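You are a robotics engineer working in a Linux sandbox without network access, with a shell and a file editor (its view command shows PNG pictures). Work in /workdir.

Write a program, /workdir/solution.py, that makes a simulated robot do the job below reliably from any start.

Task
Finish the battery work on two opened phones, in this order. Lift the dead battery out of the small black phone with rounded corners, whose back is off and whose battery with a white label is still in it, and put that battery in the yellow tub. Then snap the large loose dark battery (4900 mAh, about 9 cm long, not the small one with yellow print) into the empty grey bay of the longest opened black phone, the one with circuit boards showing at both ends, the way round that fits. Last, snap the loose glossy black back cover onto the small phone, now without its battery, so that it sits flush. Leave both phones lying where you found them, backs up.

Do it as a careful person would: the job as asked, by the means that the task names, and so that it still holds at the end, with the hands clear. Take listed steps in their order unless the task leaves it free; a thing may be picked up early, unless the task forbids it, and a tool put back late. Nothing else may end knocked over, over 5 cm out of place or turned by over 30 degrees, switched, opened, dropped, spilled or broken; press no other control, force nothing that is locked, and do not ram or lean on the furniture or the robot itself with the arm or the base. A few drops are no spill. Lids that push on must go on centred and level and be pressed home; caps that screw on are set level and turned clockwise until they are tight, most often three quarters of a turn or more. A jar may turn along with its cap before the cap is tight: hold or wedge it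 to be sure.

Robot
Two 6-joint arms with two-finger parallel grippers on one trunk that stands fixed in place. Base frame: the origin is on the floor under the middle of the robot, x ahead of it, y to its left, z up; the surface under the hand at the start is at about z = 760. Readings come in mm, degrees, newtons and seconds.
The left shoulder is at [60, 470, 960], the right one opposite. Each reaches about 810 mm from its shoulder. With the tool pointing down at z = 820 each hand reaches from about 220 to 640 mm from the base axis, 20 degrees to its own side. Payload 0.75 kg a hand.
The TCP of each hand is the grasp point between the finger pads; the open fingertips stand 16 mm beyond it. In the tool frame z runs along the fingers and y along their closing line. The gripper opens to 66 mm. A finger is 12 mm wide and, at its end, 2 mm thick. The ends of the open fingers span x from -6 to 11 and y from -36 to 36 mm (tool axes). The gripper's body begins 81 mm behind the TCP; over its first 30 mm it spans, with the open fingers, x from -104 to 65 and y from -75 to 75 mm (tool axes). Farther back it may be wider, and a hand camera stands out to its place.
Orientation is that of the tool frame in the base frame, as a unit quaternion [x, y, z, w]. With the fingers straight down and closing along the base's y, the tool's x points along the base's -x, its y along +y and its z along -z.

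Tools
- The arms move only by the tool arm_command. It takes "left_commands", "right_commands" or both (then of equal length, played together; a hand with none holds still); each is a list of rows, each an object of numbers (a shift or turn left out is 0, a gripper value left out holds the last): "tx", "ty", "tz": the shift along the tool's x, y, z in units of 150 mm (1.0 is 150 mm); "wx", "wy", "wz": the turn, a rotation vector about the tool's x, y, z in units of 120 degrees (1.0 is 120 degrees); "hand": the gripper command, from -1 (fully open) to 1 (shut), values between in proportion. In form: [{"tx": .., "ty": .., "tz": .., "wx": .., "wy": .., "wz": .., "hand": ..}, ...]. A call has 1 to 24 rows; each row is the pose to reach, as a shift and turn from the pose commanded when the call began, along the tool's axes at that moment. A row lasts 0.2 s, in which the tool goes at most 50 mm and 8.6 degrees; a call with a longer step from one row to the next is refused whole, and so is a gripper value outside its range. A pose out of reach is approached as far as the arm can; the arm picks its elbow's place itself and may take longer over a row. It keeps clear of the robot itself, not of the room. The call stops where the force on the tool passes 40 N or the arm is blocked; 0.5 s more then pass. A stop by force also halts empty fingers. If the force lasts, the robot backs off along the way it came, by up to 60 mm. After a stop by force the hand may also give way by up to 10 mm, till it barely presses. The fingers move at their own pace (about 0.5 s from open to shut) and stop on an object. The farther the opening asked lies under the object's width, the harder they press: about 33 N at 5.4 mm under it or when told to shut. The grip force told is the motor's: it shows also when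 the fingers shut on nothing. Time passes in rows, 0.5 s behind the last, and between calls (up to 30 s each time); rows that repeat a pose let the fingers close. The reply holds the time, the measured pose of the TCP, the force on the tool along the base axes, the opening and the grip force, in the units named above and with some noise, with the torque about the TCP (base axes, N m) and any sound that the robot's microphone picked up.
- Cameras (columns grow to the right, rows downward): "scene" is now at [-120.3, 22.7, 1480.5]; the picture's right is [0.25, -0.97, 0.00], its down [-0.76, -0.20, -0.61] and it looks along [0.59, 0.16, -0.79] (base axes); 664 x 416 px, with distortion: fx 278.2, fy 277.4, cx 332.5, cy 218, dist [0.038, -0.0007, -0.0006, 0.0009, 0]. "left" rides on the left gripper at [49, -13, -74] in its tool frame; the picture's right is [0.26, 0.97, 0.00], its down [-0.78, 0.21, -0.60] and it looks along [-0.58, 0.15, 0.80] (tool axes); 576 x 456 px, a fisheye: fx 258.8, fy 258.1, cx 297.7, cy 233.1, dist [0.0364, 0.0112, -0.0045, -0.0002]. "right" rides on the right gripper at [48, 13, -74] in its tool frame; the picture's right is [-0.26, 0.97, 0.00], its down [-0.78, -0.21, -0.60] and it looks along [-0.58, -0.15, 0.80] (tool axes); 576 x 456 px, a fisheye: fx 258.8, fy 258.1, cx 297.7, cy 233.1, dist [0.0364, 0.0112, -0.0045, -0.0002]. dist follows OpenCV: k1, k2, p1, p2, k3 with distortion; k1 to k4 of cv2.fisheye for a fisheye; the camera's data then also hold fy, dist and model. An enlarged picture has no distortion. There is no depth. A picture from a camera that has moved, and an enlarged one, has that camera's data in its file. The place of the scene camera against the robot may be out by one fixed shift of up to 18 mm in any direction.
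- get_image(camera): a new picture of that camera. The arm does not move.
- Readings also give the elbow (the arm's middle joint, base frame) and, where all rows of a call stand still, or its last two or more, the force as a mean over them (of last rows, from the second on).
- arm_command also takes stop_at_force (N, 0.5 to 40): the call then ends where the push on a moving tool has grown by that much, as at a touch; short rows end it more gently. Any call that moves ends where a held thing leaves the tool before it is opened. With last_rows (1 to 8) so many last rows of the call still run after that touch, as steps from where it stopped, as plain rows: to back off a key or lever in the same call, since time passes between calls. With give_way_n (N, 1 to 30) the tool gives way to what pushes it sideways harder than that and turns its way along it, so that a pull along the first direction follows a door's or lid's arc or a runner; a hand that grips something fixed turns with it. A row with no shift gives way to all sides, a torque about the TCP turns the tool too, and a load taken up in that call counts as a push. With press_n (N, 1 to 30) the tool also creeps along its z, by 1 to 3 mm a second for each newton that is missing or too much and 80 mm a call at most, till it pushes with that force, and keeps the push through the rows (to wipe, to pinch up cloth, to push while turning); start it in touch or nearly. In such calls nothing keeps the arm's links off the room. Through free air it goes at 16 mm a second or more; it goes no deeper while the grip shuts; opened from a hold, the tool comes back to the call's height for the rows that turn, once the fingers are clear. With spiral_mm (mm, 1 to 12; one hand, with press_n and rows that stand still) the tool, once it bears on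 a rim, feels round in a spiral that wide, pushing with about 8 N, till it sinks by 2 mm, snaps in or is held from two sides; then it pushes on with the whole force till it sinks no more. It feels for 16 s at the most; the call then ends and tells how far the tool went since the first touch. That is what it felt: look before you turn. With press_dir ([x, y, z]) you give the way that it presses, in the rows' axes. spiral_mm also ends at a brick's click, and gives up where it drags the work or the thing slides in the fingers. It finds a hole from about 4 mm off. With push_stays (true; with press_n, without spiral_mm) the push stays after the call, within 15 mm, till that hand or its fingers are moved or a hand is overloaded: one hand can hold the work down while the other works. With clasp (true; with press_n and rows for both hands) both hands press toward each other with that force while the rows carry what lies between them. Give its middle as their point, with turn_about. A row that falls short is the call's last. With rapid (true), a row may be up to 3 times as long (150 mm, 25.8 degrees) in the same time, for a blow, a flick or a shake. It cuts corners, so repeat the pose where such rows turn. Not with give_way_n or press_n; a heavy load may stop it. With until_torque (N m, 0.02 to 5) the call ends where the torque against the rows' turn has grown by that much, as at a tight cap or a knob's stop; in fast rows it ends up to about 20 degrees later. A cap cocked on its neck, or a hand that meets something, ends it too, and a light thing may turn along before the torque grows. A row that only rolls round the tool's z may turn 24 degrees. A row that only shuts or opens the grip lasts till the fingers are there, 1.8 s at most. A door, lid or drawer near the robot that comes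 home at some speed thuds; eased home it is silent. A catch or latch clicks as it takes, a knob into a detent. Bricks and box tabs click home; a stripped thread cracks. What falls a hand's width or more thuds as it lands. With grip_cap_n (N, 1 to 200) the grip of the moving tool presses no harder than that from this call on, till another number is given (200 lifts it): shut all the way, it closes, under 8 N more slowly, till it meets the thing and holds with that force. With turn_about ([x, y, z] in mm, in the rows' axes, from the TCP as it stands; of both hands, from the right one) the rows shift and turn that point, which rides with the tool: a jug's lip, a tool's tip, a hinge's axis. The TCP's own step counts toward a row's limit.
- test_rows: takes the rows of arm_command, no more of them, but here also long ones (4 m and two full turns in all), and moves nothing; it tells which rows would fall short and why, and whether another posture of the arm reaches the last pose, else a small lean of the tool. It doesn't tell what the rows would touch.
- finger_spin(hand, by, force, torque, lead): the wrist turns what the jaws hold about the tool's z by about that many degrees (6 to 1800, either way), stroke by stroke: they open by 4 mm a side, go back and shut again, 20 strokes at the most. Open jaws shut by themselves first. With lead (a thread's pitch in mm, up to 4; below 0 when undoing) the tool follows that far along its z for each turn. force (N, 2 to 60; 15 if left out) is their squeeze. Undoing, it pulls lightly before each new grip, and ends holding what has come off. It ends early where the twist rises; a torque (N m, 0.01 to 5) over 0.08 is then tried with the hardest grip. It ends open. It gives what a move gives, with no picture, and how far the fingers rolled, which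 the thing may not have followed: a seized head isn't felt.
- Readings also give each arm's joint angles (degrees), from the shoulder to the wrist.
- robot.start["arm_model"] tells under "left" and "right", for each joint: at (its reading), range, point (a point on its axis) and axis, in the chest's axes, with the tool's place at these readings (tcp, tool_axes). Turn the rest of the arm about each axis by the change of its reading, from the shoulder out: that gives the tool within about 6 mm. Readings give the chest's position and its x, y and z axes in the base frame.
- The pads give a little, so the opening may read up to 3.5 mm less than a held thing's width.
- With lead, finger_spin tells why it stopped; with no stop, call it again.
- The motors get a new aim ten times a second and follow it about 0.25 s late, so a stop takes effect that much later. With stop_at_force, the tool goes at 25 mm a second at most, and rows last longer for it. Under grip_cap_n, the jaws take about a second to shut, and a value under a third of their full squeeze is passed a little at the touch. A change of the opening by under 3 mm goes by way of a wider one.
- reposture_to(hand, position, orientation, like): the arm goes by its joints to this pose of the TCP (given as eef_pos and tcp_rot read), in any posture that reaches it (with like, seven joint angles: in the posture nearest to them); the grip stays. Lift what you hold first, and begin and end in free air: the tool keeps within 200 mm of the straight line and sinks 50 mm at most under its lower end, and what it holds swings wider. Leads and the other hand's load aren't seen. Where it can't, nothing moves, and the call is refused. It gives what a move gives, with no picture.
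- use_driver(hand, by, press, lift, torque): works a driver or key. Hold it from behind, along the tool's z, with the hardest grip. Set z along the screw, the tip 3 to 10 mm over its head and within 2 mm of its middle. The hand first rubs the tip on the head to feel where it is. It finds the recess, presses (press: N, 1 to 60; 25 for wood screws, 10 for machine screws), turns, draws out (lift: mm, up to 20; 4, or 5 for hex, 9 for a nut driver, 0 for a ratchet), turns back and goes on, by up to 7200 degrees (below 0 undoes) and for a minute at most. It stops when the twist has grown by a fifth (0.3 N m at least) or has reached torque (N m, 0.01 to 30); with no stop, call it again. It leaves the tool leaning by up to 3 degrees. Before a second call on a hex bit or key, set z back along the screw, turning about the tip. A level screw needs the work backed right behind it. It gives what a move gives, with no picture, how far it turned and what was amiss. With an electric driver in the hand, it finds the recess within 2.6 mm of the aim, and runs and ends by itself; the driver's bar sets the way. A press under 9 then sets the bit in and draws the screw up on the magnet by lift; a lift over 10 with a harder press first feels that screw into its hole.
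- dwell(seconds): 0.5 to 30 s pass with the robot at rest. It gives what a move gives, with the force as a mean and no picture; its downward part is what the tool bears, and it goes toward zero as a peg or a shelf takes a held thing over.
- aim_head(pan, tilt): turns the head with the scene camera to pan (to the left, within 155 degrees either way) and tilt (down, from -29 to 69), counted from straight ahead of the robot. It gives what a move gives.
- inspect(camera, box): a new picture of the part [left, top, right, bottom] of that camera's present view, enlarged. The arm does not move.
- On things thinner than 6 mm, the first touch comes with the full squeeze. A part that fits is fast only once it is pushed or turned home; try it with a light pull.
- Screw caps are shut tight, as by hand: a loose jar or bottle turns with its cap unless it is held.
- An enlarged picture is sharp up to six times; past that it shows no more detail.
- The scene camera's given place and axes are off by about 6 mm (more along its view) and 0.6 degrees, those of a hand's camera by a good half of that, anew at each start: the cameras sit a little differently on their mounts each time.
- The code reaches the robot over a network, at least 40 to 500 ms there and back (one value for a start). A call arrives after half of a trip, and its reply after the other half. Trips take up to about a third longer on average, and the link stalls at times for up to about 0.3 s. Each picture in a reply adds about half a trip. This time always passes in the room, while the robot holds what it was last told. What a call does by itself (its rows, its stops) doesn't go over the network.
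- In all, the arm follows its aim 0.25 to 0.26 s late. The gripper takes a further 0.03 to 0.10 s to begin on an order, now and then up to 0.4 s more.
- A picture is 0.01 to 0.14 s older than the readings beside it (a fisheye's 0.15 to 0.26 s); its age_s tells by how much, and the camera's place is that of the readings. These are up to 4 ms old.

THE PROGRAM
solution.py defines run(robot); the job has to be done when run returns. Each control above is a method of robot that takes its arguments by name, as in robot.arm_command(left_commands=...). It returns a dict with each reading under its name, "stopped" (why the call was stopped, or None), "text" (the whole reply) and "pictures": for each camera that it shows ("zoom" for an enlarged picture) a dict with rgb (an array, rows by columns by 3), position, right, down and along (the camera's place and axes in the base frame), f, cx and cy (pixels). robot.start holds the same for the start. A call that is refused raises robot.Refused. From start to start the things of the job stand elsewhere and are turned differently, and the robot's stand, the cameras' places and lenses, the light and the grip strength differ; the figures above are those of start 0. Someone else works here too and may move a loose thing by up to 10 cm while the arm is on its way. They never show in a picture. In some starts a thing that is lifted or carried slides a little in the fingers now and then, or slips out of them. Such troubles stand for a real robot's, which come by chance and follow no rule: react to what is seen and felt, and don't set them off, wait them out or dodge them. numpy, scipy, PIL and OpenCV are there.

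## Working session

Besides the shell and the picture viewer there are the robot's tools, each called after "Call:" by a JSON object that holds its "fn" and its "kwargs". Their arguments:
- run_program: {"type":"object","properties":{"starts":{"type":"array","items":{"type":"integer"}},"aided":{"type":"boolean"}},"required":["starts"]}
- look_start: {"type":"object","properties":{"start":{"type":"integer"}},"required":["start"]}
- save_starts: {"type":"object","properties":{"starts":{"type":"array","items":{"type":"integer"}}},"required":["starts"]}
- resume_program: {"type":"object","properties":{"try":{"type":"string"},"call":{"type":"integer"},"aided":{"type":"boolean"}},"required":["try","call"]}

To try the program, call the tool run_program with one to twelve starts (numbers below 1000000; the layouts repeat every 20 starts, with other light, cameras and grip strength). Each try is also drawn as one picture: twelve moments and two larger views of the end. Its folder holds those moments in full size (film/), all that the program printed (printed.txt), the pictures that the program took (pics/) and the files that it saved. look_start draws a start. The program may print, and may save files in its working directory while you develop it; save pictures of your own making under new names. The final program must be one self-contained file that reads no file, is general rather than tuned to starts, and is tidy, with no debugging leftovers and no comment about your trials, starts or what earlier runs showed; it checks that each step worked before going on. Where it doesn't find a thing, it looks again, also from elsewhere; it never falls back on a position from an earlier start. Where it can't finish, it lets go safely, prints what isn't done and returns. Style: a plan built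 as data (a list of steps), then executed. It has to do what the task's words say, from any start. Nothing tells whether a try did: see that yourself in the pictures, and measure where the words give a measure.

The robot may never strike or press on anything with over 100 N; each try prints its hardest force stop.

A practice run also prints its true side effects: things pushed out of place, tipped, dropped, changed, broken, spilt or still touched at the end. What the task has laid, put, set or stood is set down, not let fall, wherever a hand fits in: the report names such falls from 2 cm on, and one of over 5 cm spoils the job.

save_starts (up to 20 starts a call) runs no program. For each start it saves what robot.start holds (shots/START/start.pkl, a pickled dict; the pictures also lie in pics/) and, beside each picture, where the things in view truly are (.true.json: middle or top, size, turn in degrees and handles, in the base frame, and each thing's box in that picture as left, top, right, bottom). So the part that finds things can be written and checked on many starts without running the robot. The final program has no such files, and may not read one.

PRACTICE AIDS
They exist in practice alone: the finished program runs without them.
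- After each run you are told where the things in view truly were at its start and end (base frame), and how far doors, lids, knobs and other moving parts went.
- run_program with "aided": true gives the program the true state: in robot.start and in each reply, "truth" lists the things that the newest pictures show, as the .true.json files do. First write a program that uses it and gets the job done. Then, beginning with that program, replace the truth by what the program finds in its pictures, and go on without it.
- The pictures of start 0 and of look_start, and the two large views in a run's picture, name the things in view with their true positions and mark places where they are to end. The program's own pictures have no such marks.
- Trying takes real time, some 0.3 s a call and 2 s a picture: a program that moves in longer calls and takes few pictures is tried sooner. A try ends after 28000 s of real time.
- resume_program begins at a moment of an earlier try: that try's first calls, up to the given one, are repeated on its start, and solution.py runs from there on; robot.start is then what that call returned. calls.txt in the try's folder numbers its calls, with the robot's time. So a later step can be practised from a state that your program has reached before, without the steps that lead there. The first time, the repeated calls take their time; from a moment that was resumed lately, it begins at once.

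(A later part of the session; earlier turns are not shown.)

```bash
cd /workdir; ls; wc -l src/*.py; cat src/a_head.py src/b_vision.py
```

```text
__pycache__
an1.py
an2.py
an3.py
an4.py
ba.py
build.sh
cal.pkl
cal.py
cal2.py
cases.txt
core.py
dev.py
dev_solution.py
e1.py
ed.py
edge0.py
ex.py
fcal.py
lib0.py
loc0.py
mont.py
o.txt
pics
plot.py
poses7.pkl
rep.py
runs
sc.py
shots
snaps.py
solution.py
src
src_old
src_v36
start0
t0.py
t1.py
t2.py
t3.py
t4.py
t5.py
t6.py
t7.py
t8.py
tab.py
v
vis0.py
   84 src/a_head.py
  219 src/b_vision.py
   72 src/c_things.py
   94 src/d_bench.py
  226 src/e_arm.py
  235 src/f_work.py
  305 src/g_steps.py
 1235 total
"""Battery work on two opened phones."""
import re
from copy import copy
from dataclasses import dataclass
from itertools import cycle, pairwise, product

import cv2
import numpy as np
from numpy.linalg import inv, norm
from scipy import fft
from scipy.spatial.transform import Rotation

TABLE_Z = 760.0
ATTEMPTS = 8        # at each step of the plan


class Trouble(Exception):
    """A step did not go as planned."""


class Link:
    """The robot's controls. `catch` tells if one was last heard to take ("snap") or to let go ("pop")."""

    def __init__(self, robot):
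        self.robot, self.start, self.catch = robot, robot.start, None

    def call(self, control, **arguments):
        try:
            reply = getattr(self.robot, control)(**arguments)
        except self.robot.Refused as refusal:
            raise Trouble(refusal) from refusal
        self.catch = [self.catch, *re.findall("snap|pop", str(reply.get("heard")))][-1]
        return reply

    def picture(self, camera, box):
        return self.call("inspect", camera=camera, box=box)["pictures"]["zoom"]


# ---------------------------------------------------------------- poses (4 x 4, mm, degrees)

def pose(position=(0, 0, 0), turn=(0, 0, 0)):
    """The pose with this position and rotation vector."""
    matrix = np.eye(4)
    matrix[:3, :3] = Rotation.from_rotvec(turn, degrees=True).as_matrix()
    matrix[:3, 3] = position
    return matrix


def flat(x, y, z, yaw):
    return pose((x, y, z), (0, 0, yaw))


def turn_of(matrix):
    return Rotation.from_matrix(matrix[:3, :3]).as_rotvec(degrees=True)


def yaw_of(matrix):
    return np.degrees(np.arctan2(matrix[1, 0], matrix[0, 0]))


def moved(matrix, step):
    """A pose shifted by step[:3] and turned on the spot by step[3:], both in the outer axes."""
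    result = pose(turn=step[3:]) @ matrix
    result[:3, 3] = matrix[:3, 3] + step[:3]
    return result


def raised(matrix, height):
    return pose((0, 0, height)) @ matrix


def gap(goal, now):
    """The step that moved() needs to bring now to goal."""
    return np.r_[goal[:3, 3] - now[:3, 3], turn_of(goal[:3, :3] @ now[:3, :3].T)]


def carry(matrix, points):
    return points @ matrix[:3, :3].T + matrix[:3, 3]


def unit(vectors):
    return vectors / (norm(vectors, axis=-1, keepdims=True) + 1e-12)


# ---------------------------------------------------------------- pictures

def blur(image, sigma):
    return cv2.GaussianBlur(image, (0, 0), sigma)


def sample(image, pixels):
    pixels = np.clip(pixels, -1e4, 1e4).astype(np.float32)
    return cv2.remap(image, pixels[..., 0], pixels[..., 1], cv2.INTER_LINEAR, borderMode=cv2.BORDER_REPLICATE)


class View:
    """An enlarged picture. `told` is the camera's pose as read, `pose` the best estimate of the true one."""

    def __init__(self, picture):
        self.rgb = blur(np.asarray(picture["rgb"], np.float32).clip(0), 0.6)
        self.f = picture["f"]
        self.centre = np.array([picture["cx"], picture["cy"]]) - 0.5
        axes = np.array([picture["right"], picture["down"], picture["along"]]).T
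        self.told = self.pose = pose(picture["position"], turn_of(axes))
        self.open = np.zeros(self.rgb.shape[:2], np.uint8)
        self.open[4:-4, 4:-4] = 1

    def project(self, points):
        local = carry(inv(self.pose), points)
        return self.f * local[..., :2] / np.maximum(local[..., 2:], 1.0) + self.centre

    def shows(self, pixels):
        index = np.clip(np.round(pixels), 0, np.array(self.open.shape[::-1]) - 1).astype(int)
        return self.open[index[..., 1], index[..., 0]] > 0

    def share(self, edges, at):
        """The share of a model's edges that is in view."""
        return self.shows(self.project(carry(at, edges[:, :3]))).mean()

    def laid(self, at, height):
        """A pose laid level and slid along the line of sight till it lies at this height over the bench."""
        sight = at[:3, 3] - self.pose[:3, 3]
        return flat(*(at[:3, 3] + sight * (TABLE_Z + height - at[2, 3]) / sight[2]), yaw_of(at))

    def posed(self, at):
        other = copy(self)
        other.pose = at
        return other

    def without(self, solids):
        """The same view, blind where these solids (each given by its corners) show in it."""
        rest = copy(self)
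        rest.open = self.open.copy()
        for corners in solids:
            pixels = np.round(self.project(corners).clip(-2e4, 2e4)).astype(np.int32)
            cv2.fillConvexPoly(rest.open, cv2.convexHull(pixels), 0)
        return rest


def stitch(tiles):
    """One picture from overlapping enlarged pictures of a camera that stood still."""
    f = np.mean([tile["f"] for tile in tiles])
    corners = [(np.array([(0, 0), tile["rgb"].shape[1::-1]]) - (tile["cx"] - 0.5, tile["cy"] - 0.5)) * f / tile["f"]
               for tile in tiles]
    low, high = np.min(corners, axis=(0, 1)), np.max(corners, axis=(0, 1))
    size = tuple(int(v) for v in high - low)
    total, weight = np.zeros((*size[::-1], 3), np.float32), np.zeros(size[::-1], np.float32)
    for tile, corner in zip(tiles, corners):
        warp = np.c_[np.eye(2) * f / tile["f"], corner[0] - low]
        ramps = [np.minimum(np.arange(n), np.arange(n)[::-1]).clip(2, 30) - 2 for n in tile["rgb"].shape[:2]]
        share = cv2.warpAffine(np.outer(*ramps).astype(np.float32), warp, size)
        image = cv2.warpAffine(tile["rgb"].astype(np.float32), warp, size, flags=cv2.INTER_CUBIC)
        both = (share > 0) & (weight > 0)
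        if both.any():
            image *= np.median((total[both].sum(1) / weight[both] + 1) / (image[both].sum(1) + 1))
        total += image * share[..., None]
        weight += share
    rgb = total / np.maximum(weight, 1e-6)[..., None]
    return dict(tiles[0], f=f, cx=0.5 - low[0], cy=0.5 - low[1], rgb=rgb)


# ---------------------------------------------------------------- edge models

LIGHTER, DARKER, EITHER = 1, -1, 0      # the inside of an outline against its outside


def outline(x, y, z, width, length, corner, shade, bulge=0.0, spacing=1.5):
    """Points round a level rounded rectangle, as rows of place (3), direction (3), shade and bulge.

    The bulge is the radius of a rounded side, whose silhouette depends on the line of sight.
    """
    points, normals = [], []
    for side in range(4):
        out = np.round([np.cos(side * np.pi / 2), np.sin(side * np.pi / 2)])
        along = np.array([-out[1], out[0]])
        reach, half = np.roll([width / 2, length / 2], side)
        half -= corner
        count = int(np.ceil(2 * half / spacing - 0.8))
        for share in (np.arange(count) + 0.5) / max(count, 1):
            points.append(out * reach + along * half * (2 * share - 1))
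            normals.append(out)
        count = int(corner * np.pi / 2 / spacing)
        for angle in (np.arange(count) + 0.5) / max(count, 1) * np.pi / 2:
            normals.append(out * np.cos(angle) + along * np.sin(angle))
            points.append(out * (reach - corner) + along * half + normals[-1] * corner)
    return np.array([(x + p[0], y + p[1], z, -n[1], n[0], 0, shade, bulge) for p, n in zip(points, normals)])


def lines(corners, shade, spacing=1.0):
    """Points along straight edges that run counterclockwise from corner to corner, in the same form."""
    return np.array([(*point, *unit(b - a), shade, 0) for a, b in pairwise(np.array(corners))
                     for point in np.linspace(a, b, int(norm(b - a) / spacing) + 2)[1:-1]])


def edge_points(view, edges, at):
    """Places and directions of a model's edges as this view sees them."""
    points, directions = carry(at, edges[:, :3]), edges[:, 3:6] @ at[:3, :3].T
    slant = np.arcsin(unit(np.cross(points - view.pose[:3, 3], directions)) @ at[:3, 2:3]).clip(0.14)
    rounding = np.cross(directions, at[:3, 2]) * (np.cos(slant) - 1) + at[:3, 2] * (np.sin(slant) - 0.14)
    return points + edges[:, 7:] * rounding, directions


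def match_edges(view, edges, at, reach):
    """Looks up to `reach` pixels across each model edge for an edge in the picture.

    Gives the points, the pixels per mm of their shifts, the misses in pixels, the weights and which are in view.
    """
    points, directions = edge_points(view, edges, at)
    pixels = view.project(points)
    along = unit(view.project(points + 0.1 * directions) - pixels)
    across = np.c_[-along[:, 1], along[:, 0]]
    offsets = np.arange(-reach - 1, reach + 1.01, 0.5)
    line = pixels[:, None] + across[:, None] * offsets[:, None]
    profile = np.mean([sample(view.rgb, line + along[:, None] * side) for side in (-1.5, 0, 1.5)], axis=0)
    fall = (profile[:, :-2] - profile[:, 2:]) / np.sqrt(profile.mean(axis=(1, 2), keepdims=True) + 10)
    fall = np.where(edges[:, 6:7] == EITHER, np.sqrt((fall ** 2).mean(2)), fall.mean(2) * edges[:, 6:7])
    before, here, after, offsets = fall[:, :-2], fall[:, 1:-1], fall[:, 2:], offsets[2:-2]
    merit = ((here >= before) & (here > after)) * np.sqrt(here.clip(0)) * np.exp(-0.7 * (offsets / reach) ** 2)
    best = np.arange(len(points)), merit.argmax(1)
    before, here, after = before[best], here[best], after[best]
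    miss = offsets[best[1]] + (0.25 * (before - after) / np.minimum(before - 2 * here + after, -1e-6)).clip(-1, 1)
    seen = view.shows(line[:, 0]) & view.shows(line[:, -1])
    weight = (seen & (merit[best] > 0)) * here ** 4 / (here ** 4 + 0.2 ** 4)
    gain = np.stack([((view.project(points + 0.1 * axis) - pixels) * across).sum(1) * 10 for axis in np.eye(3)], 1)
    return points, gain, miss, weight, seen


def pose_gain(points, gain, centre):
    """Pixels per mm and degree of a step of the whole model about `centre`."""
    return np.c_[gain, np.radians(np.cross(points - centre, gain))]


def robust_step(gain, miss, weight, width, stiffness, strain=0.0):
    """The step that best explains the misses, ignoring those far beyond `width`, against springs to the guess."""
    step = np.zeros(gain.shape[1])
    for scale in (3, 2, 1, 1):
        trust = weight / (1 + ((miss - gain @ step) / (width * scale)) ** 2) ** 2
        step = np.linalg.solve((gain.T * trust) @ gain + np.diag(stiffness),
                               gain.T @ (trust * miss) - stiffness * strain)
    return step


LYING = np.array([30, 30, 1e-3, 1e-3, 1e-3, 30])      # how far a guess may be out, in mm and degrees
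PROPPED = np.full(6, 30)
PINCHED = np.array([5, 0.1, 1, 0.2, 5, 0.2])


def agreement(view, edges, at):
    """The share of a model's edges in view that the picture bears out."""
    _, _, miss, weight, seen = match_edges(view, edges, at, 3)
    return (weight * (np.abs(miss) < 0.9)).sum() / max(seen.sum(), 0.4 * len(edges))


def fit(view, edges, guess, play=LYING, reaches=(6, 4, 2.5, 2)):
    """The pose near `guess` that lays a model's edges on the picture's, and how well they agree."""
    at = guess
    for reach in reaches:
        points, gain, miss, weight, _ = match_edges(view, edges, at, reach)
        at = moved(at, robust_step(pose_gain(points, gain, at[:3, 3]), miss, weight, reach / 3,
                                   1 / np.square(play), gap(at, guess)))
    return at, agreement(view, edges, at)


def search(view, edges, area, cell=1.25):
    """The likeliest poses of a model that lies anywhere in `area` (x from, x to, y from, y to)."""
    level = edges[:, 2].mean()
    x, y = np.mgrid[area[0]:area[1]:cell, area[2]:area[3]:cell]
    pixels = view.project(np.dstack([x, y, np.full(x.shape, TABLE_Z + level)]))
    top = sample(np.sqrt(blur(view.rgb.mean(2), 0.8) + 10), pixels)
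    slope = (np.gradient(top, axis=0) + 1j * np.gradient(top, axis=1)) * view.shows(pixels)
    size = np.abs(slope) + 1e-9
    strength = size ** 2 / (size ** 2 + 0.1 ** 2 + blur(size, 3) ** 2)
    shape = [fft.next_fast_len(n + 40) for n in top.shape]
    soft = np.exp(-2 * np.pi ** 2 * np.add.outer(fft.fftfreq(shape[0]) ** 2, fft.fftfreq(shape[1]) ** 2) * 0.7)
    spectra = [(fft.fft2(strength * (slope / size) ** n, shape) * soft).astype(np.complex64) for n in (1, 2)]
    middle = np.array([x.mean(), y.mean(), TABLE_Z])
    sight = middle - view.pose[:3, 3]
    best, best_yaw = np.zeros(top.shape, np.float32), np.zeros(top.shape)
    for yaw in range(0, 360, 3):
        points, directions = edge_points(view, edges, flat(*middle, yaw))
        points, inward = points - middle - (0, 0, level), directions @ (1j, -1, 0)
        cells = tuple((np.round((points[:, :2] - points[:, 2:] * sight[:2] / sight[2]) / cell).astype(int) % shape).T)
        total = 0
        for spectrum, value in zip(spectra, (2 * inward * edges[:, 6], inward ** 2 * (edges[:, 6] == EITHER))):
            stamp = np.zeros(shape, np.complex64)
            np.add.at(stamp, cells, value)
            total = total + spectrum * fft.fft2(stamp).conj()
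        score = fft.ifft2(total).real[:top.shape[0], :top.shape[1]]
        best_yaw[score > best] = yaw
        best = np.maximum(best, score)
    peaks = np.argsort(-best * (best == cv2.dilate(best, np.ones((5, 5)))), axis=None)[:16]
    return [flat(x.flat[i], y.flat[i], TABLE_Z, best_yaw.flat[i]) for i in peaks]


def ranked(options):
    """Pairs of something and its merit, the best first."""
    return sorted(options, key=lambda option: -option[1])


def best_of(options):
    return ranked(options)[0]
```

```bash
cd /workdir; cat src/c_things.py src/d_bench.py
```

```text
# ---------------------------------------------------------------- the things of the job

@dataclass(frozen=True, eq=False)
class Thing:
    """Its frame lies in the middle of its underside: x across it, y toward its head, z up."""
    name: str
    size: tuple
    floors: tuple       # the heights at which a loose part may lie level on or in it
    proof: float        # the share of its edges that must show to tell it from look-alikes
    edges: np.ndarray

    def corners(self, at, margin=0.0):
        width, length, height = self.size
        box = product((-width / 2 - margin, width / 2 + margin), (-length / 2 - margin, length / 2 + margin),
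                      (0, height))
        return carry(at, np.array(list(box)))

    def footprint(self, at):
        return carry(at, outline(0, 0, 0, *self.size[:2], 0, EITHER, spacing=8)[:, :3])

    def beside(self, at, points):
        """How far the points lie outside it, seen from above."""
        beyond = np.abs(carry(inv(at), points)[..., :2]) - np.array(self.size[:2]) / 2
        return norm(beyond.clip(0), axis=-1) + beyond.max(-1).clip(max=0)

    def distance(self, at, points, inside=False):
        """How near the points come to it, or to its wall from the inside; less than zero if they strike it."""
        beside = -self.beside(at, points) - 3 if inside else self.beside(at, points)
        beyond = np.c_[beside, points[:, 2] - at[2, 3] - self.size[2]]
        return (norm(beyond.clip(0), axis=1) + beyond.max(1).clip(max=0)).min()


SMALL_PHONE = Thing("small phone", (56, 121, 4.2), (4.2, 5.2), 0.72, np.vstack([
    outline(0, 0, 3.6, 55.2, 120.1, 11.9, EITHER),
    outline(8.1, 30.1, 4.1, 20.3, 16.3, 1.6, LIGHTER),         # card holder
    outline(0, -12, 4.3, 44.2, 58.2, 1.5, LIGHTER)]))          # battery bed
DEAD_BATTERY = Thing("dead battery", (42, 55, 4.2), (), 0.77, np.vstack([
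    outline(0, 0, 4.0, 42, 55, 2, EITHER, spacing=3),
    outline(0, 4.0, 4.2, 24.2, 10.2, 0.5, LIGHTER),            # label
    outline(0, -21, 4.2, 41, 6.2, 0.5, LIGHTER)]))             # hatched band
UPTURNED_BATTERY = Thing("upturned battery", (42, 55, 4.2), (), 0.78, outline(0, 0, 4.0, 42, 55, 2, EITHER))
COVER = Thing("back cover", (57, 122, 6), (), 0.7, np.vstack([
    outline(0, 0, 0, 56.75, 122.35, 12.4, EITHER, bulge=8.8, spacing=2.5),
    outline(-14.85, 44.95, 6, 10.7, 12.2, 3.9, LIGHTER, spacing=0.8),     # camera ring
    outline(-15, 45, 6, 5.9, 5.9, 2.95, DARKER, spacing=0.7),
    outline(6.4, 46, 6, 17, 1.1, 0, LIGHTER),                  # speaker slit
    outline(-2, -24.85, 6, 17.6, 2.5, 0, LIGHTER, spacing=0.8)]))     # maker's name
NEW_BATTERY = Thing("large battery", (62, 88, 4.5), (), 0.66, np.vstack([
    outline(0, 0, 4.4, 62.2, 88.3, 2.8, EITHER, spacing=2),
    lines([(-25.4, 19.4, 4.4), (-23.3, -1.4, 4.4), (-12.8, 1.7, 4.4), (-14.8, 21.4, 4.4)], LIGHTER),    # printed frame
    outline(-11.1, -38, 4.6, 10.85, 12.3, 0.5, LIGHTER, spacing=1),   # contact tab
    outline(3, -10, 4.4, 9.54, 9.54, 4.77, LIGHTER, spacing=1),       # printed symbols
    outline(-25, -13, 4.4, 5.3, 5.3, 2.65, LIGHTER, spacing=1),
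    outline(15.15, 28, 4.4, 5.7, 5.7, 2, LIGHTER, spacing=1)]))
LONG_PHONE = Thing("long phone", (74, 163, 7.6), (3, 4, 7.6), 0.58, np.vstack([
    outline(0, 0, 7.6, 74.2, 163.3, 9.4, EITHER, spacing=3),   # rim
    outline(0, 0, 7.5, 69.85, 158.9, 7.5, EITHER, spacing=3),
    outline(-2, -11, 3, 62.85, 88.7, 2.7, LIGHTER, spacing=2),  # bay
    outline(0, -68.1, 5, 65.2, 19.1, 3.3, LIGHTER, spacing=2),  # lower board and its parts
    outline(-21, -66, 7.1, 17.2, 13.3, 2.3, LIGHTER),
    outline(-3, -71, 7.5, 10.2, 8.3, 1.6, LIGHTER),
    outline(-14, 72, 7.5, 15.3, 8.3, 2.2, LIGHTER),            # parts of the main board
    outline(-24, 39, 7.4, 12.2, 6.2, 0.5, LIGHTER),
    outline(3, 61, 7.25, 11.3, 12.35, 2.9, LIGHTER),
    outline(3, 40, 7.2, 7.2, 11.35, 2.3, LIGHTER),
    outline(-5, 39, 7.3, 3.9, 9.2, 1.6, LIGHTER),
    outline(20.1, 36, 6.7, 11.1, 4.2, 0.5, LIGHTER)]))
TUB = Thing("yellow tub", (120, 90, 60), (2,), 0.66, np.vstack([
    outline(0, 0, 60, 120, 90, 10, EITHER, spacing=2),
    outline(0, 0, 60, 116, 86, 8, EITHER, spacing=2)]))


# ---------------------------------------------------------------- where a camera truly is

def level_camera(view, places):
    """Corrects the height and tilt of the scene camera so that the things show in their known sizes."""
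    places = dict(places)
    for reach in (4, 3, 2, 2):
        gains, misses, weights = [], [], []
        for n, (thing, at) in enumerate(places.items()):
            points, gain, miss, weight, _ = match_edges(view, thing.edges, at, reach)
            full = np.zeros((len(miss), 3 + 3 * len(places)))
            full[:, :3] = -pose_gain(points, gain, view.pose[:3, 3])[:, 2:5]
            full[:, 3 * n + 3:3 * n + 6] = pose_gain(points, gain, at[:3, 3])[:, (0, 1, 5)]
            gains.append(full), misses.append(miss), weights.append(weight)
        stiffness = np.r_[1e-4, 0.05, 0.05, np.full(3 * len(places), 1e-6)]
        steps = robust_step(np.vstack(gains), np.concatenate(misses), np.concatenate(weights), reach / 3, stiffness)
        view.pose = moved(view.pose, np.r_[0, 0, steps[:3], 0])
        for thing, (x, y, yaw) in zip(places, steps[3:].reshape(-1, 3)):
            places[thing] = moved(places[thing], np.array([x, y, 0, 0, 0, yaw]))
    return places


class Bench:
    """A top view of the bench's grain, 1 mm a cell, from which a hand camera tells its true pose."""
    GROUND = np.dstack([*np.mgrid[50.:800, -700.:600], np.full((750, 1300), TABLE_Z)])

    def __init__(self, view):
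        self.map, self.known = self.grain(view, self.GROUND)

    @staticmethod
    def grain(view, ground, allowed=True):
        """The fine pattern of the surface, freed of light and shade, and where it is seen."""
        pixels = view.project(ground)
        seen = view.shows(pixels) & allowed
        mask = seen.astype(np.float32)

        def mean(image, sigma):
            return blur(image * mask, sigma) / (blur(mask, sigma) + 1e-6)

        top = sample(np.log(blur(view.rgb.mean(2), 0.6) + 30), pixels)
        detail = (mean(top, 0.9) - mean(top, 3)) * mask
        return detail / np.sqrt(mean(detail ** 2, 3) + 0.006 ** 2), seen

    def window(self, view):
        height = view.pose[2, 3] - TABLE_Z
        middle = carry(view.pose, np.array([0, -0.35, 0.94]) * height) - self.GROUND[0, 0]
        radius = np.clip(1.15 * height, 130, 230)
        return tuple(slice(max(int(c - radius), 0), max(int(c + radius), 50)) for c in middle[:2])

    def match_patches(self, view, reach, half=16):
        """The camera's rough pose, from patches of grain found up to `reach` mm from where they were expected."""
        window = self.window(view)
        ground = self.GROUND[window]
        grain, seen = self.grain(view, ground)
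        grain, known = blur(grain, 1.0), blur(self.map[window], 1.0)
        pairs = []
        for i, j in product(*(range(half, n - half, 14) for n in grain.shape)):
            patch = np.s_[i - half:i + half + 1, j - half:j + half + 1]
            if seen[patch].mean() > 0.8 and grain[patch].std() > 0.15:
                i0, j0 = max(i - half - reach, 0), max(j - half - reach, 0)
                near = known[i0:i + half + reach + 1, j0:j + half + reach + 1]
                _, score, _, (dj, di) = cv2.minMaxLoc(cv2.matchTemplate(near, grain[patch], cv2.TM_CCOEFF_NORMED))
                if 0.55 < score < 0.9999:
                    pairs.append((ground[i, j], ground[i0 + di + half, j0 + dj + half]))
        if len(pairs) < 10:
            return view.pose
        expected, found = np.array(pairs).transpose(1, 0, 2)
        good = cv2.findHomography(expected[:, :2], found[:, :2], cv2.RANSAC, 1.5, maxIters=4000)[1].ravel() > 0
        if good.sum() < 10:
            return view.pose
        back = inv(view.pose)
        rays = carry(back, expected[good])
        _, turn, shift = cv2.solvePnP(found[good], rays[:, :2] / rays[:, 2:], np.eye(3), None,
                                      np.radians(turn_of(back)), back[:3, 3].copy(), True)
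        return inv(pose(shift.ravel(), np.degrees(turn.ravel())))

    def align(self, view):
        """The camera's exact pose, from a rough one, and the area in mm2 over which the grain agrees."""
        window = self.window(view)
        ground, known = self.GROUND[window], self.map[window]
        for _ in range(12):
            grain, seen = self.grain(view, ground, self.known[window])
            likeness = blur(grain * known, 4) / np.sqrt(blur(grain ** 2, 4) * blur(known ** 2 * seen, 4) + 1e-3)
            use = (cv2.erode(seen.astype(np.uint8), np.ones((7, 7))) > 0) & (likeness > 0.6)
            points, sight = ground[use], ground[use] - view.pose[:3, 3]
            slope = np.stack([part[use] for part in np.gradient((grain + known) / 2)], 1)
            gain = pose_gain(points, np.c_[slope, -(slope * sight[:, :2]).sum(1) / sight[:, 2]], view.pose[:3, 3])
            weight = (likeness[use] - 0.6) / (1.1 - likeness[use]) * unit(sight)[:, 2] ** 2
            step = np.linalg.solve((gain.T * weight) @ gain + 0.01 * np.eye(6), gain.T @ (weight * (grain - known)[use]))
            view.pose = moved(view.pose, step)
            if np.abs(step).max() < 0.02:
                break
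        return view.pose, (likeness[use] > 0.8).sum()
```

```bash
cd /workdir; cat src/e_arm.py src/f_work.py
```

```text
# ---------------------------------------------------------------- the hands

TIP = pose((2.5, 0, 16), (0, 180, 0))     # between the fingertips: x away from the camera, z up the fingers


def finger_edges(opening):
    """The outlines of both fingertips as their camera sees them."""
    corners = np.array([(-7.7, 7.85, 14), (-5, 1.38, 0), (-5, -0.21, 0), (5, -0.21, 0), (10.44, 1.25, 16)])
    return np.vstack([lines((corners[::side] + (0, opening / 2, 0)) * (1, side, 1), DARKER) for side in (1, -1)])


def finger_solids(opening):
    corners = np.array([(-7, -1.5, -1), (7, -1.5, -1), (-7, 3, -1), (-21, 37, 70), (31, 3, 70), (-21, 3, 70)])
    return [(corners + (0, opening / 2, 0)) * (1, side, 1) for side in (1, -1)]


def hand_points(opening):
    """Points on the outside of the fingers, their rail, the camera and the motor, in the tip frame."""
    z, heights = np.arange(0, 91, 4), (0, 30, 50, 65)
    outer = opening / 2 + np.interp(z, heights, (1.6, 15, 22, 25))
    fingers = [np.c_[np.interp(z, heights, x), outer * side, z]
               for x in ((-5, -11, -15, -23), (5, 16, 23, 30)) for side in (1, -1)]
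    body = [outline(x, 0, height, width, length, 0, EITHER, spacing=10)[:, :3]
            for x, height, width, length in ((0, 90, 50, 150), (-47, 84, 24, 60), (90, 110, 50, 70))]
    return np.vstack(fingers + body)


def find_fingers(view, opening):
    """How the fingertips, seen against something bright, lie off their place in a view posed in the tip frame."""
    edges = finger_edges(opening)
    shifts = np.mgrid[-13:14, -13:14, -14:15:2].reshape(3, -1).T
    pixels = view.project(edges[:, :3] + shifts[:, None])
    across = unit(view.project(edges[:, :3] + edges[:, 3:6]) - view.project(edges[:, :3]))[:, ::-1] * (-3, 3)
    image = blur(np.log(view.rgb[..., 0] + 20), 3)
    contrast = (sample(image, pixels + across) - sample(image, pixels - across)).sum(1)
    return fit(view, edges, pose(shifts[contrast.argmax()]), np.array([50, 50, 50, 1, 1, 1]), (12, 8, 5, 3, 3))


class Arm:
    """One soft arm. A joint rests `sag` plus or minus `slack` degrees short of its command; it learns both."""
    JOINTS = [0, 1, 3, 4, 5, 6]
    SLACK = np.array([0.15, 1.1, 0.35, 0.1, 0.25, 0.15])
    GIVE = np.array([0, 0.22, 0.25, 0, 0, 0])       # degrees per N m
    SCATTER = np.array([0.08, 0.15, 0.25, 0.12, 0.25, 0.12])
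    CLOSE = np.array([0.5, 0.5, 1.5, 0.7, 0.7, 0.5])   # mm and degrees
    SPARE = np.array([4, 4, 4, 4, 4, 12])           # degrees to keep from each joint's stops
    REACH = 575.0                                   # from the shoulder to the wrist

    def __init__(self, link, side):
        self.link, self.side = link, side
        start = link.start
        model = start["arm_model"][side]
        self.zero, self.limits, self.pivots, axes = (np.array(model[key])[self.JOINTS]
                                                     for key in ("at", "range", "point", "axis"))
        self.axes = unit(axes)
        self.chest = pose(start["chest position"], turn_of(np.array(start["chest axes"]).T))
        self.shoulder = carry(self.chest, self.pivots[1])
        self.zero_tip = pose(model["tcp"], turn_of(np.array(model["tool_axes"]).T)) @ TIP
        self.read(start)
        self.command = flat(*self.reading[:3, 3], 0)
        self.mount = inv(self.reading) @ View(start["pictures"][side]).told
        self.error = np.zeros(6)                # from the tip as read to the true tip
        self.sag, self.slack = np.zeros(6), self.SLACK.copy()
        self.doubt = np.array([np.diag([0.2, (0.2 * slack) ** 2]) for slack in self.SLACK])
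        self.load = self.hold = None            # the thing held and its pose in the tip frame

    def read(self, reply):
        side = self.side
        angles = np.array(reply[side + "_joint angles"])[self.JOINTS]
        tip, rates = self.forward(angles)
        self.angles = angles + np.linalg.pinv(rates[:3]) @ (reply[side + "_eef_pos"] - (tip @ inv(TIP))[:3, 3])
        self.reading = self.forward(self.angles)[0]
        self.opening = reply[side + "_gripper_width"]

    @property
    def tip(self):
        return moved(self.reading, self.error)

    def forward(self, angles):
        """The tip's pose at these joint angles, and its step for a degree of each joint."""
        link, pivots, axes = self.chest, [], []
        for pivot, axis, angle in zip(self.pivots, self.axes, angles - self.zero):
            pivots.append(carry(link, pivot))
            axes.append(link[:3, :3] @ axis)
            link = link @ pose(pivot, axis * angle)
            link[:3, 3] -= link[:3, :3] @ pivot
        tip = link @ self.zero_tip
        return tip, np.c_[np.radians(np.cross(axes, tip[:3, 3] - pivots)), axes].T

    def solve(self, goal, angles):
        """The joint angles near `angles` that bring the true tip to `goal`."""
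        reading = moved(goal, -self.error)
        for _ in range(40):
            tip, rates = self.forward(angles)
            step = np.linalg.solve(rates.T @ rates + 1e-4 * np.eye(6), rates.T @ gap(reading, tip))
            angles = angles + step / max(1, np.abs(step).max() / 20)
            if np.abs(step).max() < 0.01:
                return np.r_[angles[:5], (angles[5] + 180) % 360 - 180]
        raise Trouble(f"the {self.side} hand cannot reach {goal[:3, 3].round()}")

    def stretch(self, goal):
        wrist = carry(moved(goal, -self.error) @ inv(self.zero_tip), self.pivots[4])
        return norm(wrist - self.shoulder)

    def reaches(self, goal, spare=SPARE):
        if self.stretch(goal) > self.REACH:
            return False
        try:
            angles = self.solve(goal, self.angles)
        except Trouble:
            return False
        return bool(np.all((angles > self.limits[:, 0] + spare) & (angles < self.limits[:, 1] - spare)))

    def leaning(self, goal):
        """The pose leant about the tip, toward the shoulder, as far as it takes to bring the wrist within reach."""
        axis = unit(np.cross(goal[:3, 3] - self.shoulder, (0, 0, 1)))
        for angle in range(32):
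            leant = moved(goal, np.r_[0, 0, 0, axis * angle])
            if self.stretch(leant) < self.REACH:
                break
        return leant

    def path(self, goal, angles, pace=25):
        """Joint angles, a row each, on the straight way from `angles` to `goal`, starting and ending gently."""
        reading, rates = self.forward(angles)
        start, end = moved(reading, self.error), self.solve(goal, angles)
        if np.any(end != end.clip(*self.limits.T)):
            raise Trouble(f"the {self.side} hand cannot turn to {goal[:3, 3].round()}")
        tilt = np.cross(start[:3, 2], goal[:3, 2])
        step = np.r_[gap(goal, start)[:3], unit(tilt) * np.degrees(np.arcsin(norm(tilt)))]
        roll = yaw_of(inv(moved(start, step)) @ goal)
        roll += 360 * round((rates[5] @ (end - angles) - roll) / 360)      # the way round that the wrist allows
        length = norm(step[:3]) / pace
        count = int(max(length, np.sqrt(10 * length), norm(step[3:]) / 4, abs(roll) / 5.5)) + 1
        rows = [angles]
        for share in (1 - np.cos(np.arange(1, count + 1) * np.pi / count)) / 2:
            rows.append(self.solve(moved(start, step * share) @ flat(0, 0, 0, roll * share), rows[-1]))
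        return rows[1:]

    def call(self, rows):
        reply = self.link.call("arm_command", **{self.side + "_commands": rows})
        self.read(reply)
        if reply["stopped"]:
            self.command = self.reading
            self.doubt[:, 0, 0] += 0.1
            raise Trouble(reply["stopped"])

    def send(self, aims):
        """Commands these joint angles, a row each."""
        poses = [self.command]
        for aim in aims:
            last = poses[-1]
            step = gap(self.forward(aim)[0], last)
            parts = int(max(norm(step[:3]) / 46, norm(step[3:]) / 8.4)) + 1
            poses += [moved(last, step * (n + 1) / parts) for n in range(parts)]
        for first in range(1, len(poses), 24):
            steps = [TIP @ inv(self.command) @ at @ inv(TIP) for at in poses[first:first + 24]]
            numbers = [np.r_[step[:3, 3] / 150, turn_of(step) / 120].tolist() for step in steps]
            self.call([dict(zip(("tx", "ty", "tz", "wx", "wy", "wz"), row)) for row in numbers])
            self.command = poses[first + len(steps) - 1]

    def move(self, goal, free=True, pace=25):
        """Takes the true tip straight to `goal`, leading each joint by its slack, and lets the joints rest there."""
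        path = [self.angles, *self.path(goal, self.angles, pace)]
        ways = np.sign(np.diff(path, axis=0)) * (np.ptp(path, axis=0) > 0.02)
        aims = path[1:] + self.sag + ways * self.slack
        self.send([*aims, aims[-1], aims[-1], aims[-1], path[-1] + self.sag])
        if free:
            self.learn(aims[-1] - self.angles, ways[-1], self.angles - path[0])

    def nudge(self, goal):
        """A small correction, made by as few joints as will do, since each joint that moves adds its scatter."""
        miss, rates = gap(goal, self.tip) / self.CLOSE, self.forward(self.angles)[1] / self.CLOSE[:, None]
        choices = []
        for used in product((0, 1), repeat=6):
            step = np.linalg.pinv(rates * used) @ miss * used
            cost = norm(miss - rates @ step) ** 2 + 0.3 * norm(rates * used * self.SCATTER) ** 2 + 0.1 * step @ step
            choices.append((step, -cost))
        step = best_of(choices)[0]
        before, rest = self.angles, self.angles + step + self.sag
        aim = rest + np.sign(step) * self.slack
        self.send([aim, aim, aim, rest])
        self.learn(aim - self.angles, np.sign(step), self.angles - before)

    def hover(self, goal):
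        """Goes to `goal` and nudges the tip till it is close."""
        self.move(goal)
        for tries in range(8):
            if np.all(np.abs(gap(goal, self.tip)) < (1.3 + 0.1 * tries) * self.CLOSE):
                return
            self.nudge(goal)

    def lower(self, goal):
        """Goes slowly down to `goal`, or till the hand or its load rests on something."""
        for depth in (1.5, 2, 3):
            before = self.tip[2, 3]
            self.move(raised(goal, -depth), free=False, pace=1.2)
            if self.tip[2, 3] < goal[2, 3] + 1.3 or self.tip[2, 3] > before - 0.4:
                return

    def bear(self, most, until):
        """Bears down ever harder, up to about `most` newtons or till that sound is heard, and eases off again."""
        rates = self.forward(self.angles)[1]
        rest, down = self.angles + self.sag, np.linalg.solve(rates, (0, 0, -1, 0, 0, 0))
        lead, newton = np.sign(down) * self.slack * (0, 1, 0, 0, 0, 0), -self.GIVE * np.degrees(rates[2]) / 1000
        for first in range(-5, most, 6):
            if self.link.catch != until:
                self.send([rest + lead + newton * force for force in range(first, first + 6)])
        self.send([self.angles + self.sag])

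    def learn(self, leads, ways, travel):
        """Updates each joint's sag and slack (a Kalman filter) from how far it stayed behind its command."""
        self.doubt += np.diag([0.01 ** 2 + (0.01 * norm(travel[:3])) ** 2, (0.0005 * norm(travel[:3])) ** 2])
        for n, (lead, way) in enumerate(zip(leads, ways)):
            surprise = lead - self.sag[n] - way * self.slack[n]
            if way * travel[n] > 0.05 or way * surprise > 0:
                spread = self.doubt[n] @ (1, way)
                gain = spread / (spread @ (1, way) + self.SCATTER[n] ** 2)
                self.sag[n] += gain[0] * surprise
                self.slack[n] = np.clip(self.slack[n] + gain[1] * surprise, 0, 2.5 * self.SLACK[n])
                self.doubt[n] -= np.outer(gain, spread)

    def grip(self, opening):
        self.call([{"hand": float(np.clip(1 - opening / 33, -1, 1))}] * 2)


# ---------------------------------------------------------------- looking and moving

AREA = (130, 660, -560, 400)                        # where things are sought: x from, x to, y from, y to
GAZES = [(-4, 54), (6, 54), (-14, 54), (-4, 47)]    # the head's pan and tilt
HAND_BOX = {"left": [140, 10, 470, 310], "right": [125, 10, 455, 310]}
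SURE, FAIR = 0.75, 0.58                             # shares of a thing's edges that a picture bears out


def around(at, radius=170):
    return at[0, 3] - radius, at[0, 3] + radius, at[1, 3] - radius, at[1, 3] + radius


class Cell:
    """The robot at its bench, and what it knows of the things there."""

    def __init__(self, robot):
        self.link = Link(robot)
        self.arms = [Arm(self.link, "left"), Arm(self.link, "right")]
        self.things = [TUB, DEAD_BATTERY, LONG_PHONE, SMALL_PHONE, NEW_BATTERY, COVER]
        self.places = {}                    # where each was last seen or left
        self.lost = set(self.things)
        self.gazes = cycle(GAZES)
        self.head_error = self.bench = self.middle = None

    def others(self, *these):
        """The things on the bench but these, with their places."""
        these += tuple(arm.load for arm in self.arms)
        return [(thing, at) for thing, at in self.places.items() if thing not in these]

    def solids(self, *these):
        return [thing.corners(at, 3) for thing, at in self.others(*these)]

    def in_tub(self, at):
        return TUB in self.places and TUB.beside(self.places[TUB], at[:3, 3]) < 0

    def seek_instead(self, thing, other):
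        """Takes a lost thing to look like `other` now."""
        self.things[self.things.index(thing)] = other
        self.places[other] = self.places.pop(thing)
        self.lost ^= {thing, other}
        return other

    def uncovered(self, view, thing):
        """The view, blind where what stands higher may hide a thing."""
        own = self.places.get(thing, flat(0, 0, TABLE_Z, 0))
        return view.without([other.corners(at, 1) for other, at in self.others(thing, *self.lost)
                             if at[2, 3] > own[2, 3] + 2.5 and thing is not TUB or other is TUB and not self.in_tub(own)])

    def locate(self, view, thing, area=None):
        """Notes where the view shows a thing: near its last place, or else anywhere in `area`. Tells if it does."""
        place, score = None, 0
        if thing in self.places:
            near = [self.places[thing] @ pose((x, y, 0)) for x, y in product((0, -2.5, 2.5), repeat=2)]
            place, score = self.resting(self.uncovered(view, thing), thing, near)
        for part in (view.without(self.solids(thing, *self.lost)), view) if area else ():
            if score < SURE:
                elsewhere, merit = self.resting(part, thing, search(part, thing.edges, area))
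                if merit * (0.7 + 0.3 * part.share(thing.edges, elsewhere)) > max(thing.proof, score + 0.05):
                    place, score = elsewhere, merit
        if score >= FAIR:
            self.places[thing] = place
            self.lost.discard(thing)
        return score >= FAIR

    def under(self, thing, at):
        """What a loose part lies on or in, wholly or partly, each with how far outside it the part's middle is."""
        return {other: other.beside(place, at[:3, 3]) for other, place in self.others(thing)
                if not thing.floors and other.floors and other.beside(place, thing.footprint(at)).min() < 0}

    def resting(self, view, thing, guesses):
        """The best pose near the guesses: level, or tilted where it lies partly on another thing."""
        def floors(at):
            return next((other.floors for other, beside in self.under(thing, at).items() if beside < 0), (0,))

        level = ranked(fit(view, thing.edges, view.laid(guess, z)) for guess in guesses for z in floors(guess))
        if self.under(thing, level[0][0]):
            starts = [guesses[0]] + [at for at, _ in level[:12:2]]
            at, score = best_of(fit(view, thing.edges, at, PROPPED, (8, 6, 4, 3, 2, 2)) for at in starts)
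            if score > level[0][1] + 0.12 and -3 < thing.corners(at)[:, 2].min() - TABLE_Z < 7.5:
                return at, score
        return level[0]

    def turn_head(self):
        pan, tilt = next(self.gazes)
        self.link.call("aim_head", pan=pan, tilt=tilt)

    def panorama(self):
        """A sharp picture of the whole bench from the scene camera."""
        whole = self.link.call("get_image", camera="scene")["pictures"]["scene"]
        size = np.array(whole["rgb"].shape[1::-1]) * whole["f"] / 1500
        tiles = []
        for place in product((-0.85, 0, 0.85), (-0.42, 0.42)):
            middle = (whole["cx"], whole["cy"]) + size * place
            box = np.r_[middle - size / 2, middle + size / 2].round().astype(int).tolist()
            tiles.append(self.link.picture("scene", box))
        return View(stitch(tiles))

    def survey(self):
        """Finds the things from the head, and maps the bench between them."""
        view = self.panorama()
        if self.head_error is None:
            self.calibrate_head(view)
        view.pose = moved(view.told, self.head_error)
        for thing in self.things:
            self.locate(view, thing, AREA)
        self.bench = Bench(view.without(self.solids()))

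    def calibrate_head(self, view):
        """Finds the scene camera's true height and tilt from the things that it plainly shows."""
        rough = {thing: best_of(fit(view, thing.edges, view.laid(guess, z))
                                for guess in search(view, thing.edges, AREA) for z in range(-24, 25, 12))
                 for thing in (TUB, LONG_PHONE, SMALL_PHONE, NEW_BATTERY)}
        plain = {thing: at for thing, (at, score) in rough.items() if score > FAIR}
        if len(plain) < 3:
            self.turn_head()
            raise Trouble("the scene camera shows too few of the things")
        rise = np.mean([at[2, 3] for at in plain.values()]) - TABLE_Z
        view.pose = raised(view.pose, -rise)
        self.places = level_camera(view, {thing: view.laid(raised(at, -rise), 0) for thing, at in plain.items()})
        self.head_error = gap(view.pose, view.told)
        self.middle = flat(min(at[0, 3] for at in self.places.values()), 0, TABLE_Z, 0)

    def calibrate_hand(self, arm):
        """Finds how a hand's camera truly sits, from the fingertips in its picture."""
        arm.grip(40)
        for lean in (21, 28, 15, 36):
            self.park(arm, lean)
            view = View(self.link.picture(arm.side, [190, 110, 406, 300]))
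            at, score = find_fingers(view.posed(arm.mount), arm.opening)
            if score > SURE:
                arm.mount = inv(at) @ arm.mount
                return
        raise Trouble(f"the {arm.side} camera does not show its fingertips")

    def look(self, arm):
        """A picture from a hand. It tells where the hand truly is, and how its load lies in the fingers."""
        view = View(self.link.picture(arm.side, HAND_BOX[arm.side]))
        view = view.posed(arm.mount).without(finger_solids(arm.opening))
        if arm.load:
            arm.hold = self.measure_hold(view, arm)
            view = view.without([arm.load.corners(arm.hold, 1.5)])
        view.pose = arm.tip @ arm.mount
        solids = self.solids()
        for reach in (25, 60):
            rough = view
            for distance in (reach, 8):
                rough = view.posed(self.bench.match_patches(rough.without(solids), distance))
            exact, area = self.bench.align(rough.without(solids))
            if area > 1500:
                arm.error = gap(exact @ inv(arm.mount), arm.reading)
                return view.posed(exact)
        return view

    @staticmethod
    def measure_hold(view, arm):
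        found = fit(view, arm.load.edges, arm.hold, PINCHED)
        if found[1] < SURE:
            slips = product((0, -4, 4, -8, 8, -14, 14), [0], (0, -2), [0], (0, -6, 6, -12, 12, -20, 20), [0])
            found = best_of(fit(view, arm.load.edges, moved(arm.hold, np.array(slip)), PINCHED, (8, 6, 4, 3, 2))
                            for slip in slips)
        if found[1] < 0.5 or arm.opening < 35:
            raise Trouble(f"the {arm.load.name} has slipped in the fingers")
        return found[0]

    def see(self, arm, thing):
        """Measures a thing and what it lies on with a hand's camera. Tells if it is about where it was thought."""
        expected, view = self.places[thing], self.look(arm)
        for other in self.under(thing, expected):
            self.locate(view, other, around(expected) if other.size[0] > thing.size[0] else None)
        if not self.locate(view, thing, around(expected)):
            self.lost.add(thing)
            raise Trouble(f"the {thing.name} does not show where it was")
        return norm(gap(self.places[thing], expected)) < 6

    def find(self, *things):
        """Surveys the bench, and has the hand cameras go over it for what the head does not see."""
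        self.survey()
        for arm in self.arms:
            spots = [(self.middle[0, 3] + x, np.copysign(y, arm.shoulder[1])) for y in (20, 170, 320) for x in (130, 0)]
            for x, y in [self.places.get(TUB, self.middle)[:2, 3], *spots]:
                goal = arm.leaning(flat(x, y, TABLE_Z + 150, 0))
                if self.lost.intersection(things) and arm.reaches(goal):
                    arm.move(goal)
                    view = self.look(arm)
                    for thing in self.lost.intersection(things):
                        self.locate(view, thing, around(goal, 220))
            self.park(arm)
        for thing in self.lost.intersection(things):
            self.turn_head()
            raise Trouble(f"the {thing.name} is not to be seen")

    def clearance(self, points, *ignored):
        return min(thing.distance(at, points) for thing, at in self.others(*ignored))

    @staticmethod
    def bulk(arm):
        """Points on the outside of a hand and its load, in the tip frame."""
        points = hand_points(arm.opening)
        return np.vstack([points, arm.load.footprint(arm.hold)]) if arm.load else points

    def travel(self, arm, goal):
        """Goes to `goal` clear of the things: straight, else round them, else over them."""
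        start, bulk = arm.tip, self.bulk(arm)
        wanted = min(10, *(self.clearance(carry(end, bulk)) - 1 for end in (start, goal)))
        rows = arm.path(goal, arm.angles)
        midway = moved(arm.forward(rows[len(rows) // 2])[0], arm.error)
        aside = unit(np.cross(gap(goal, start)[:3], (0, 0, 1)))

        def over(z):
            return [raised(end, z - end[2, 3]) for end in (start, goal) if end[2, 3] < z - 3] + [goal]

        def room(route):
            path = [arm.angles]
            try:
                for stop in route:
                    path += arm.path(stop, path[-1], pace=12)
            except Trouble:
                return -np.inf
            return self.clearance(np.vstack([carry(moved(arm.forward(row)[0], arm.error), bulk) for row in path]))

        routes = [[goal], over(max(start[2, 3], goal[2, 3])),
                  *([pose(aside * side) @ midway, goal] for side in (40, -40, 80, -80)), over(TABLE_Z + 85)]
        for stop in next((route for route in routes if room(route) >= wanted), routes[-1]):
            arm.move(stop)

    def park(self, arm, lean=21):
        """Takes a hand straight up, then aside, out of the head's view of the bench."""
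        goal = pose((330, np.copysign(390, arm.shoulder[1]), TABLE_Z + 280), (0, -lean, 0))
        if arm.tip[2, 3] < TABLE_Z + 80:
            arm.move(raised(arm.tip, TABLE_Z + 95 - arm.tip[2, 3]))
        step = gap(goal, arm.tip)
        if norm(step[:3]) > 40 or norm(step[3:]) > 4:
            arm.move(goal)
```

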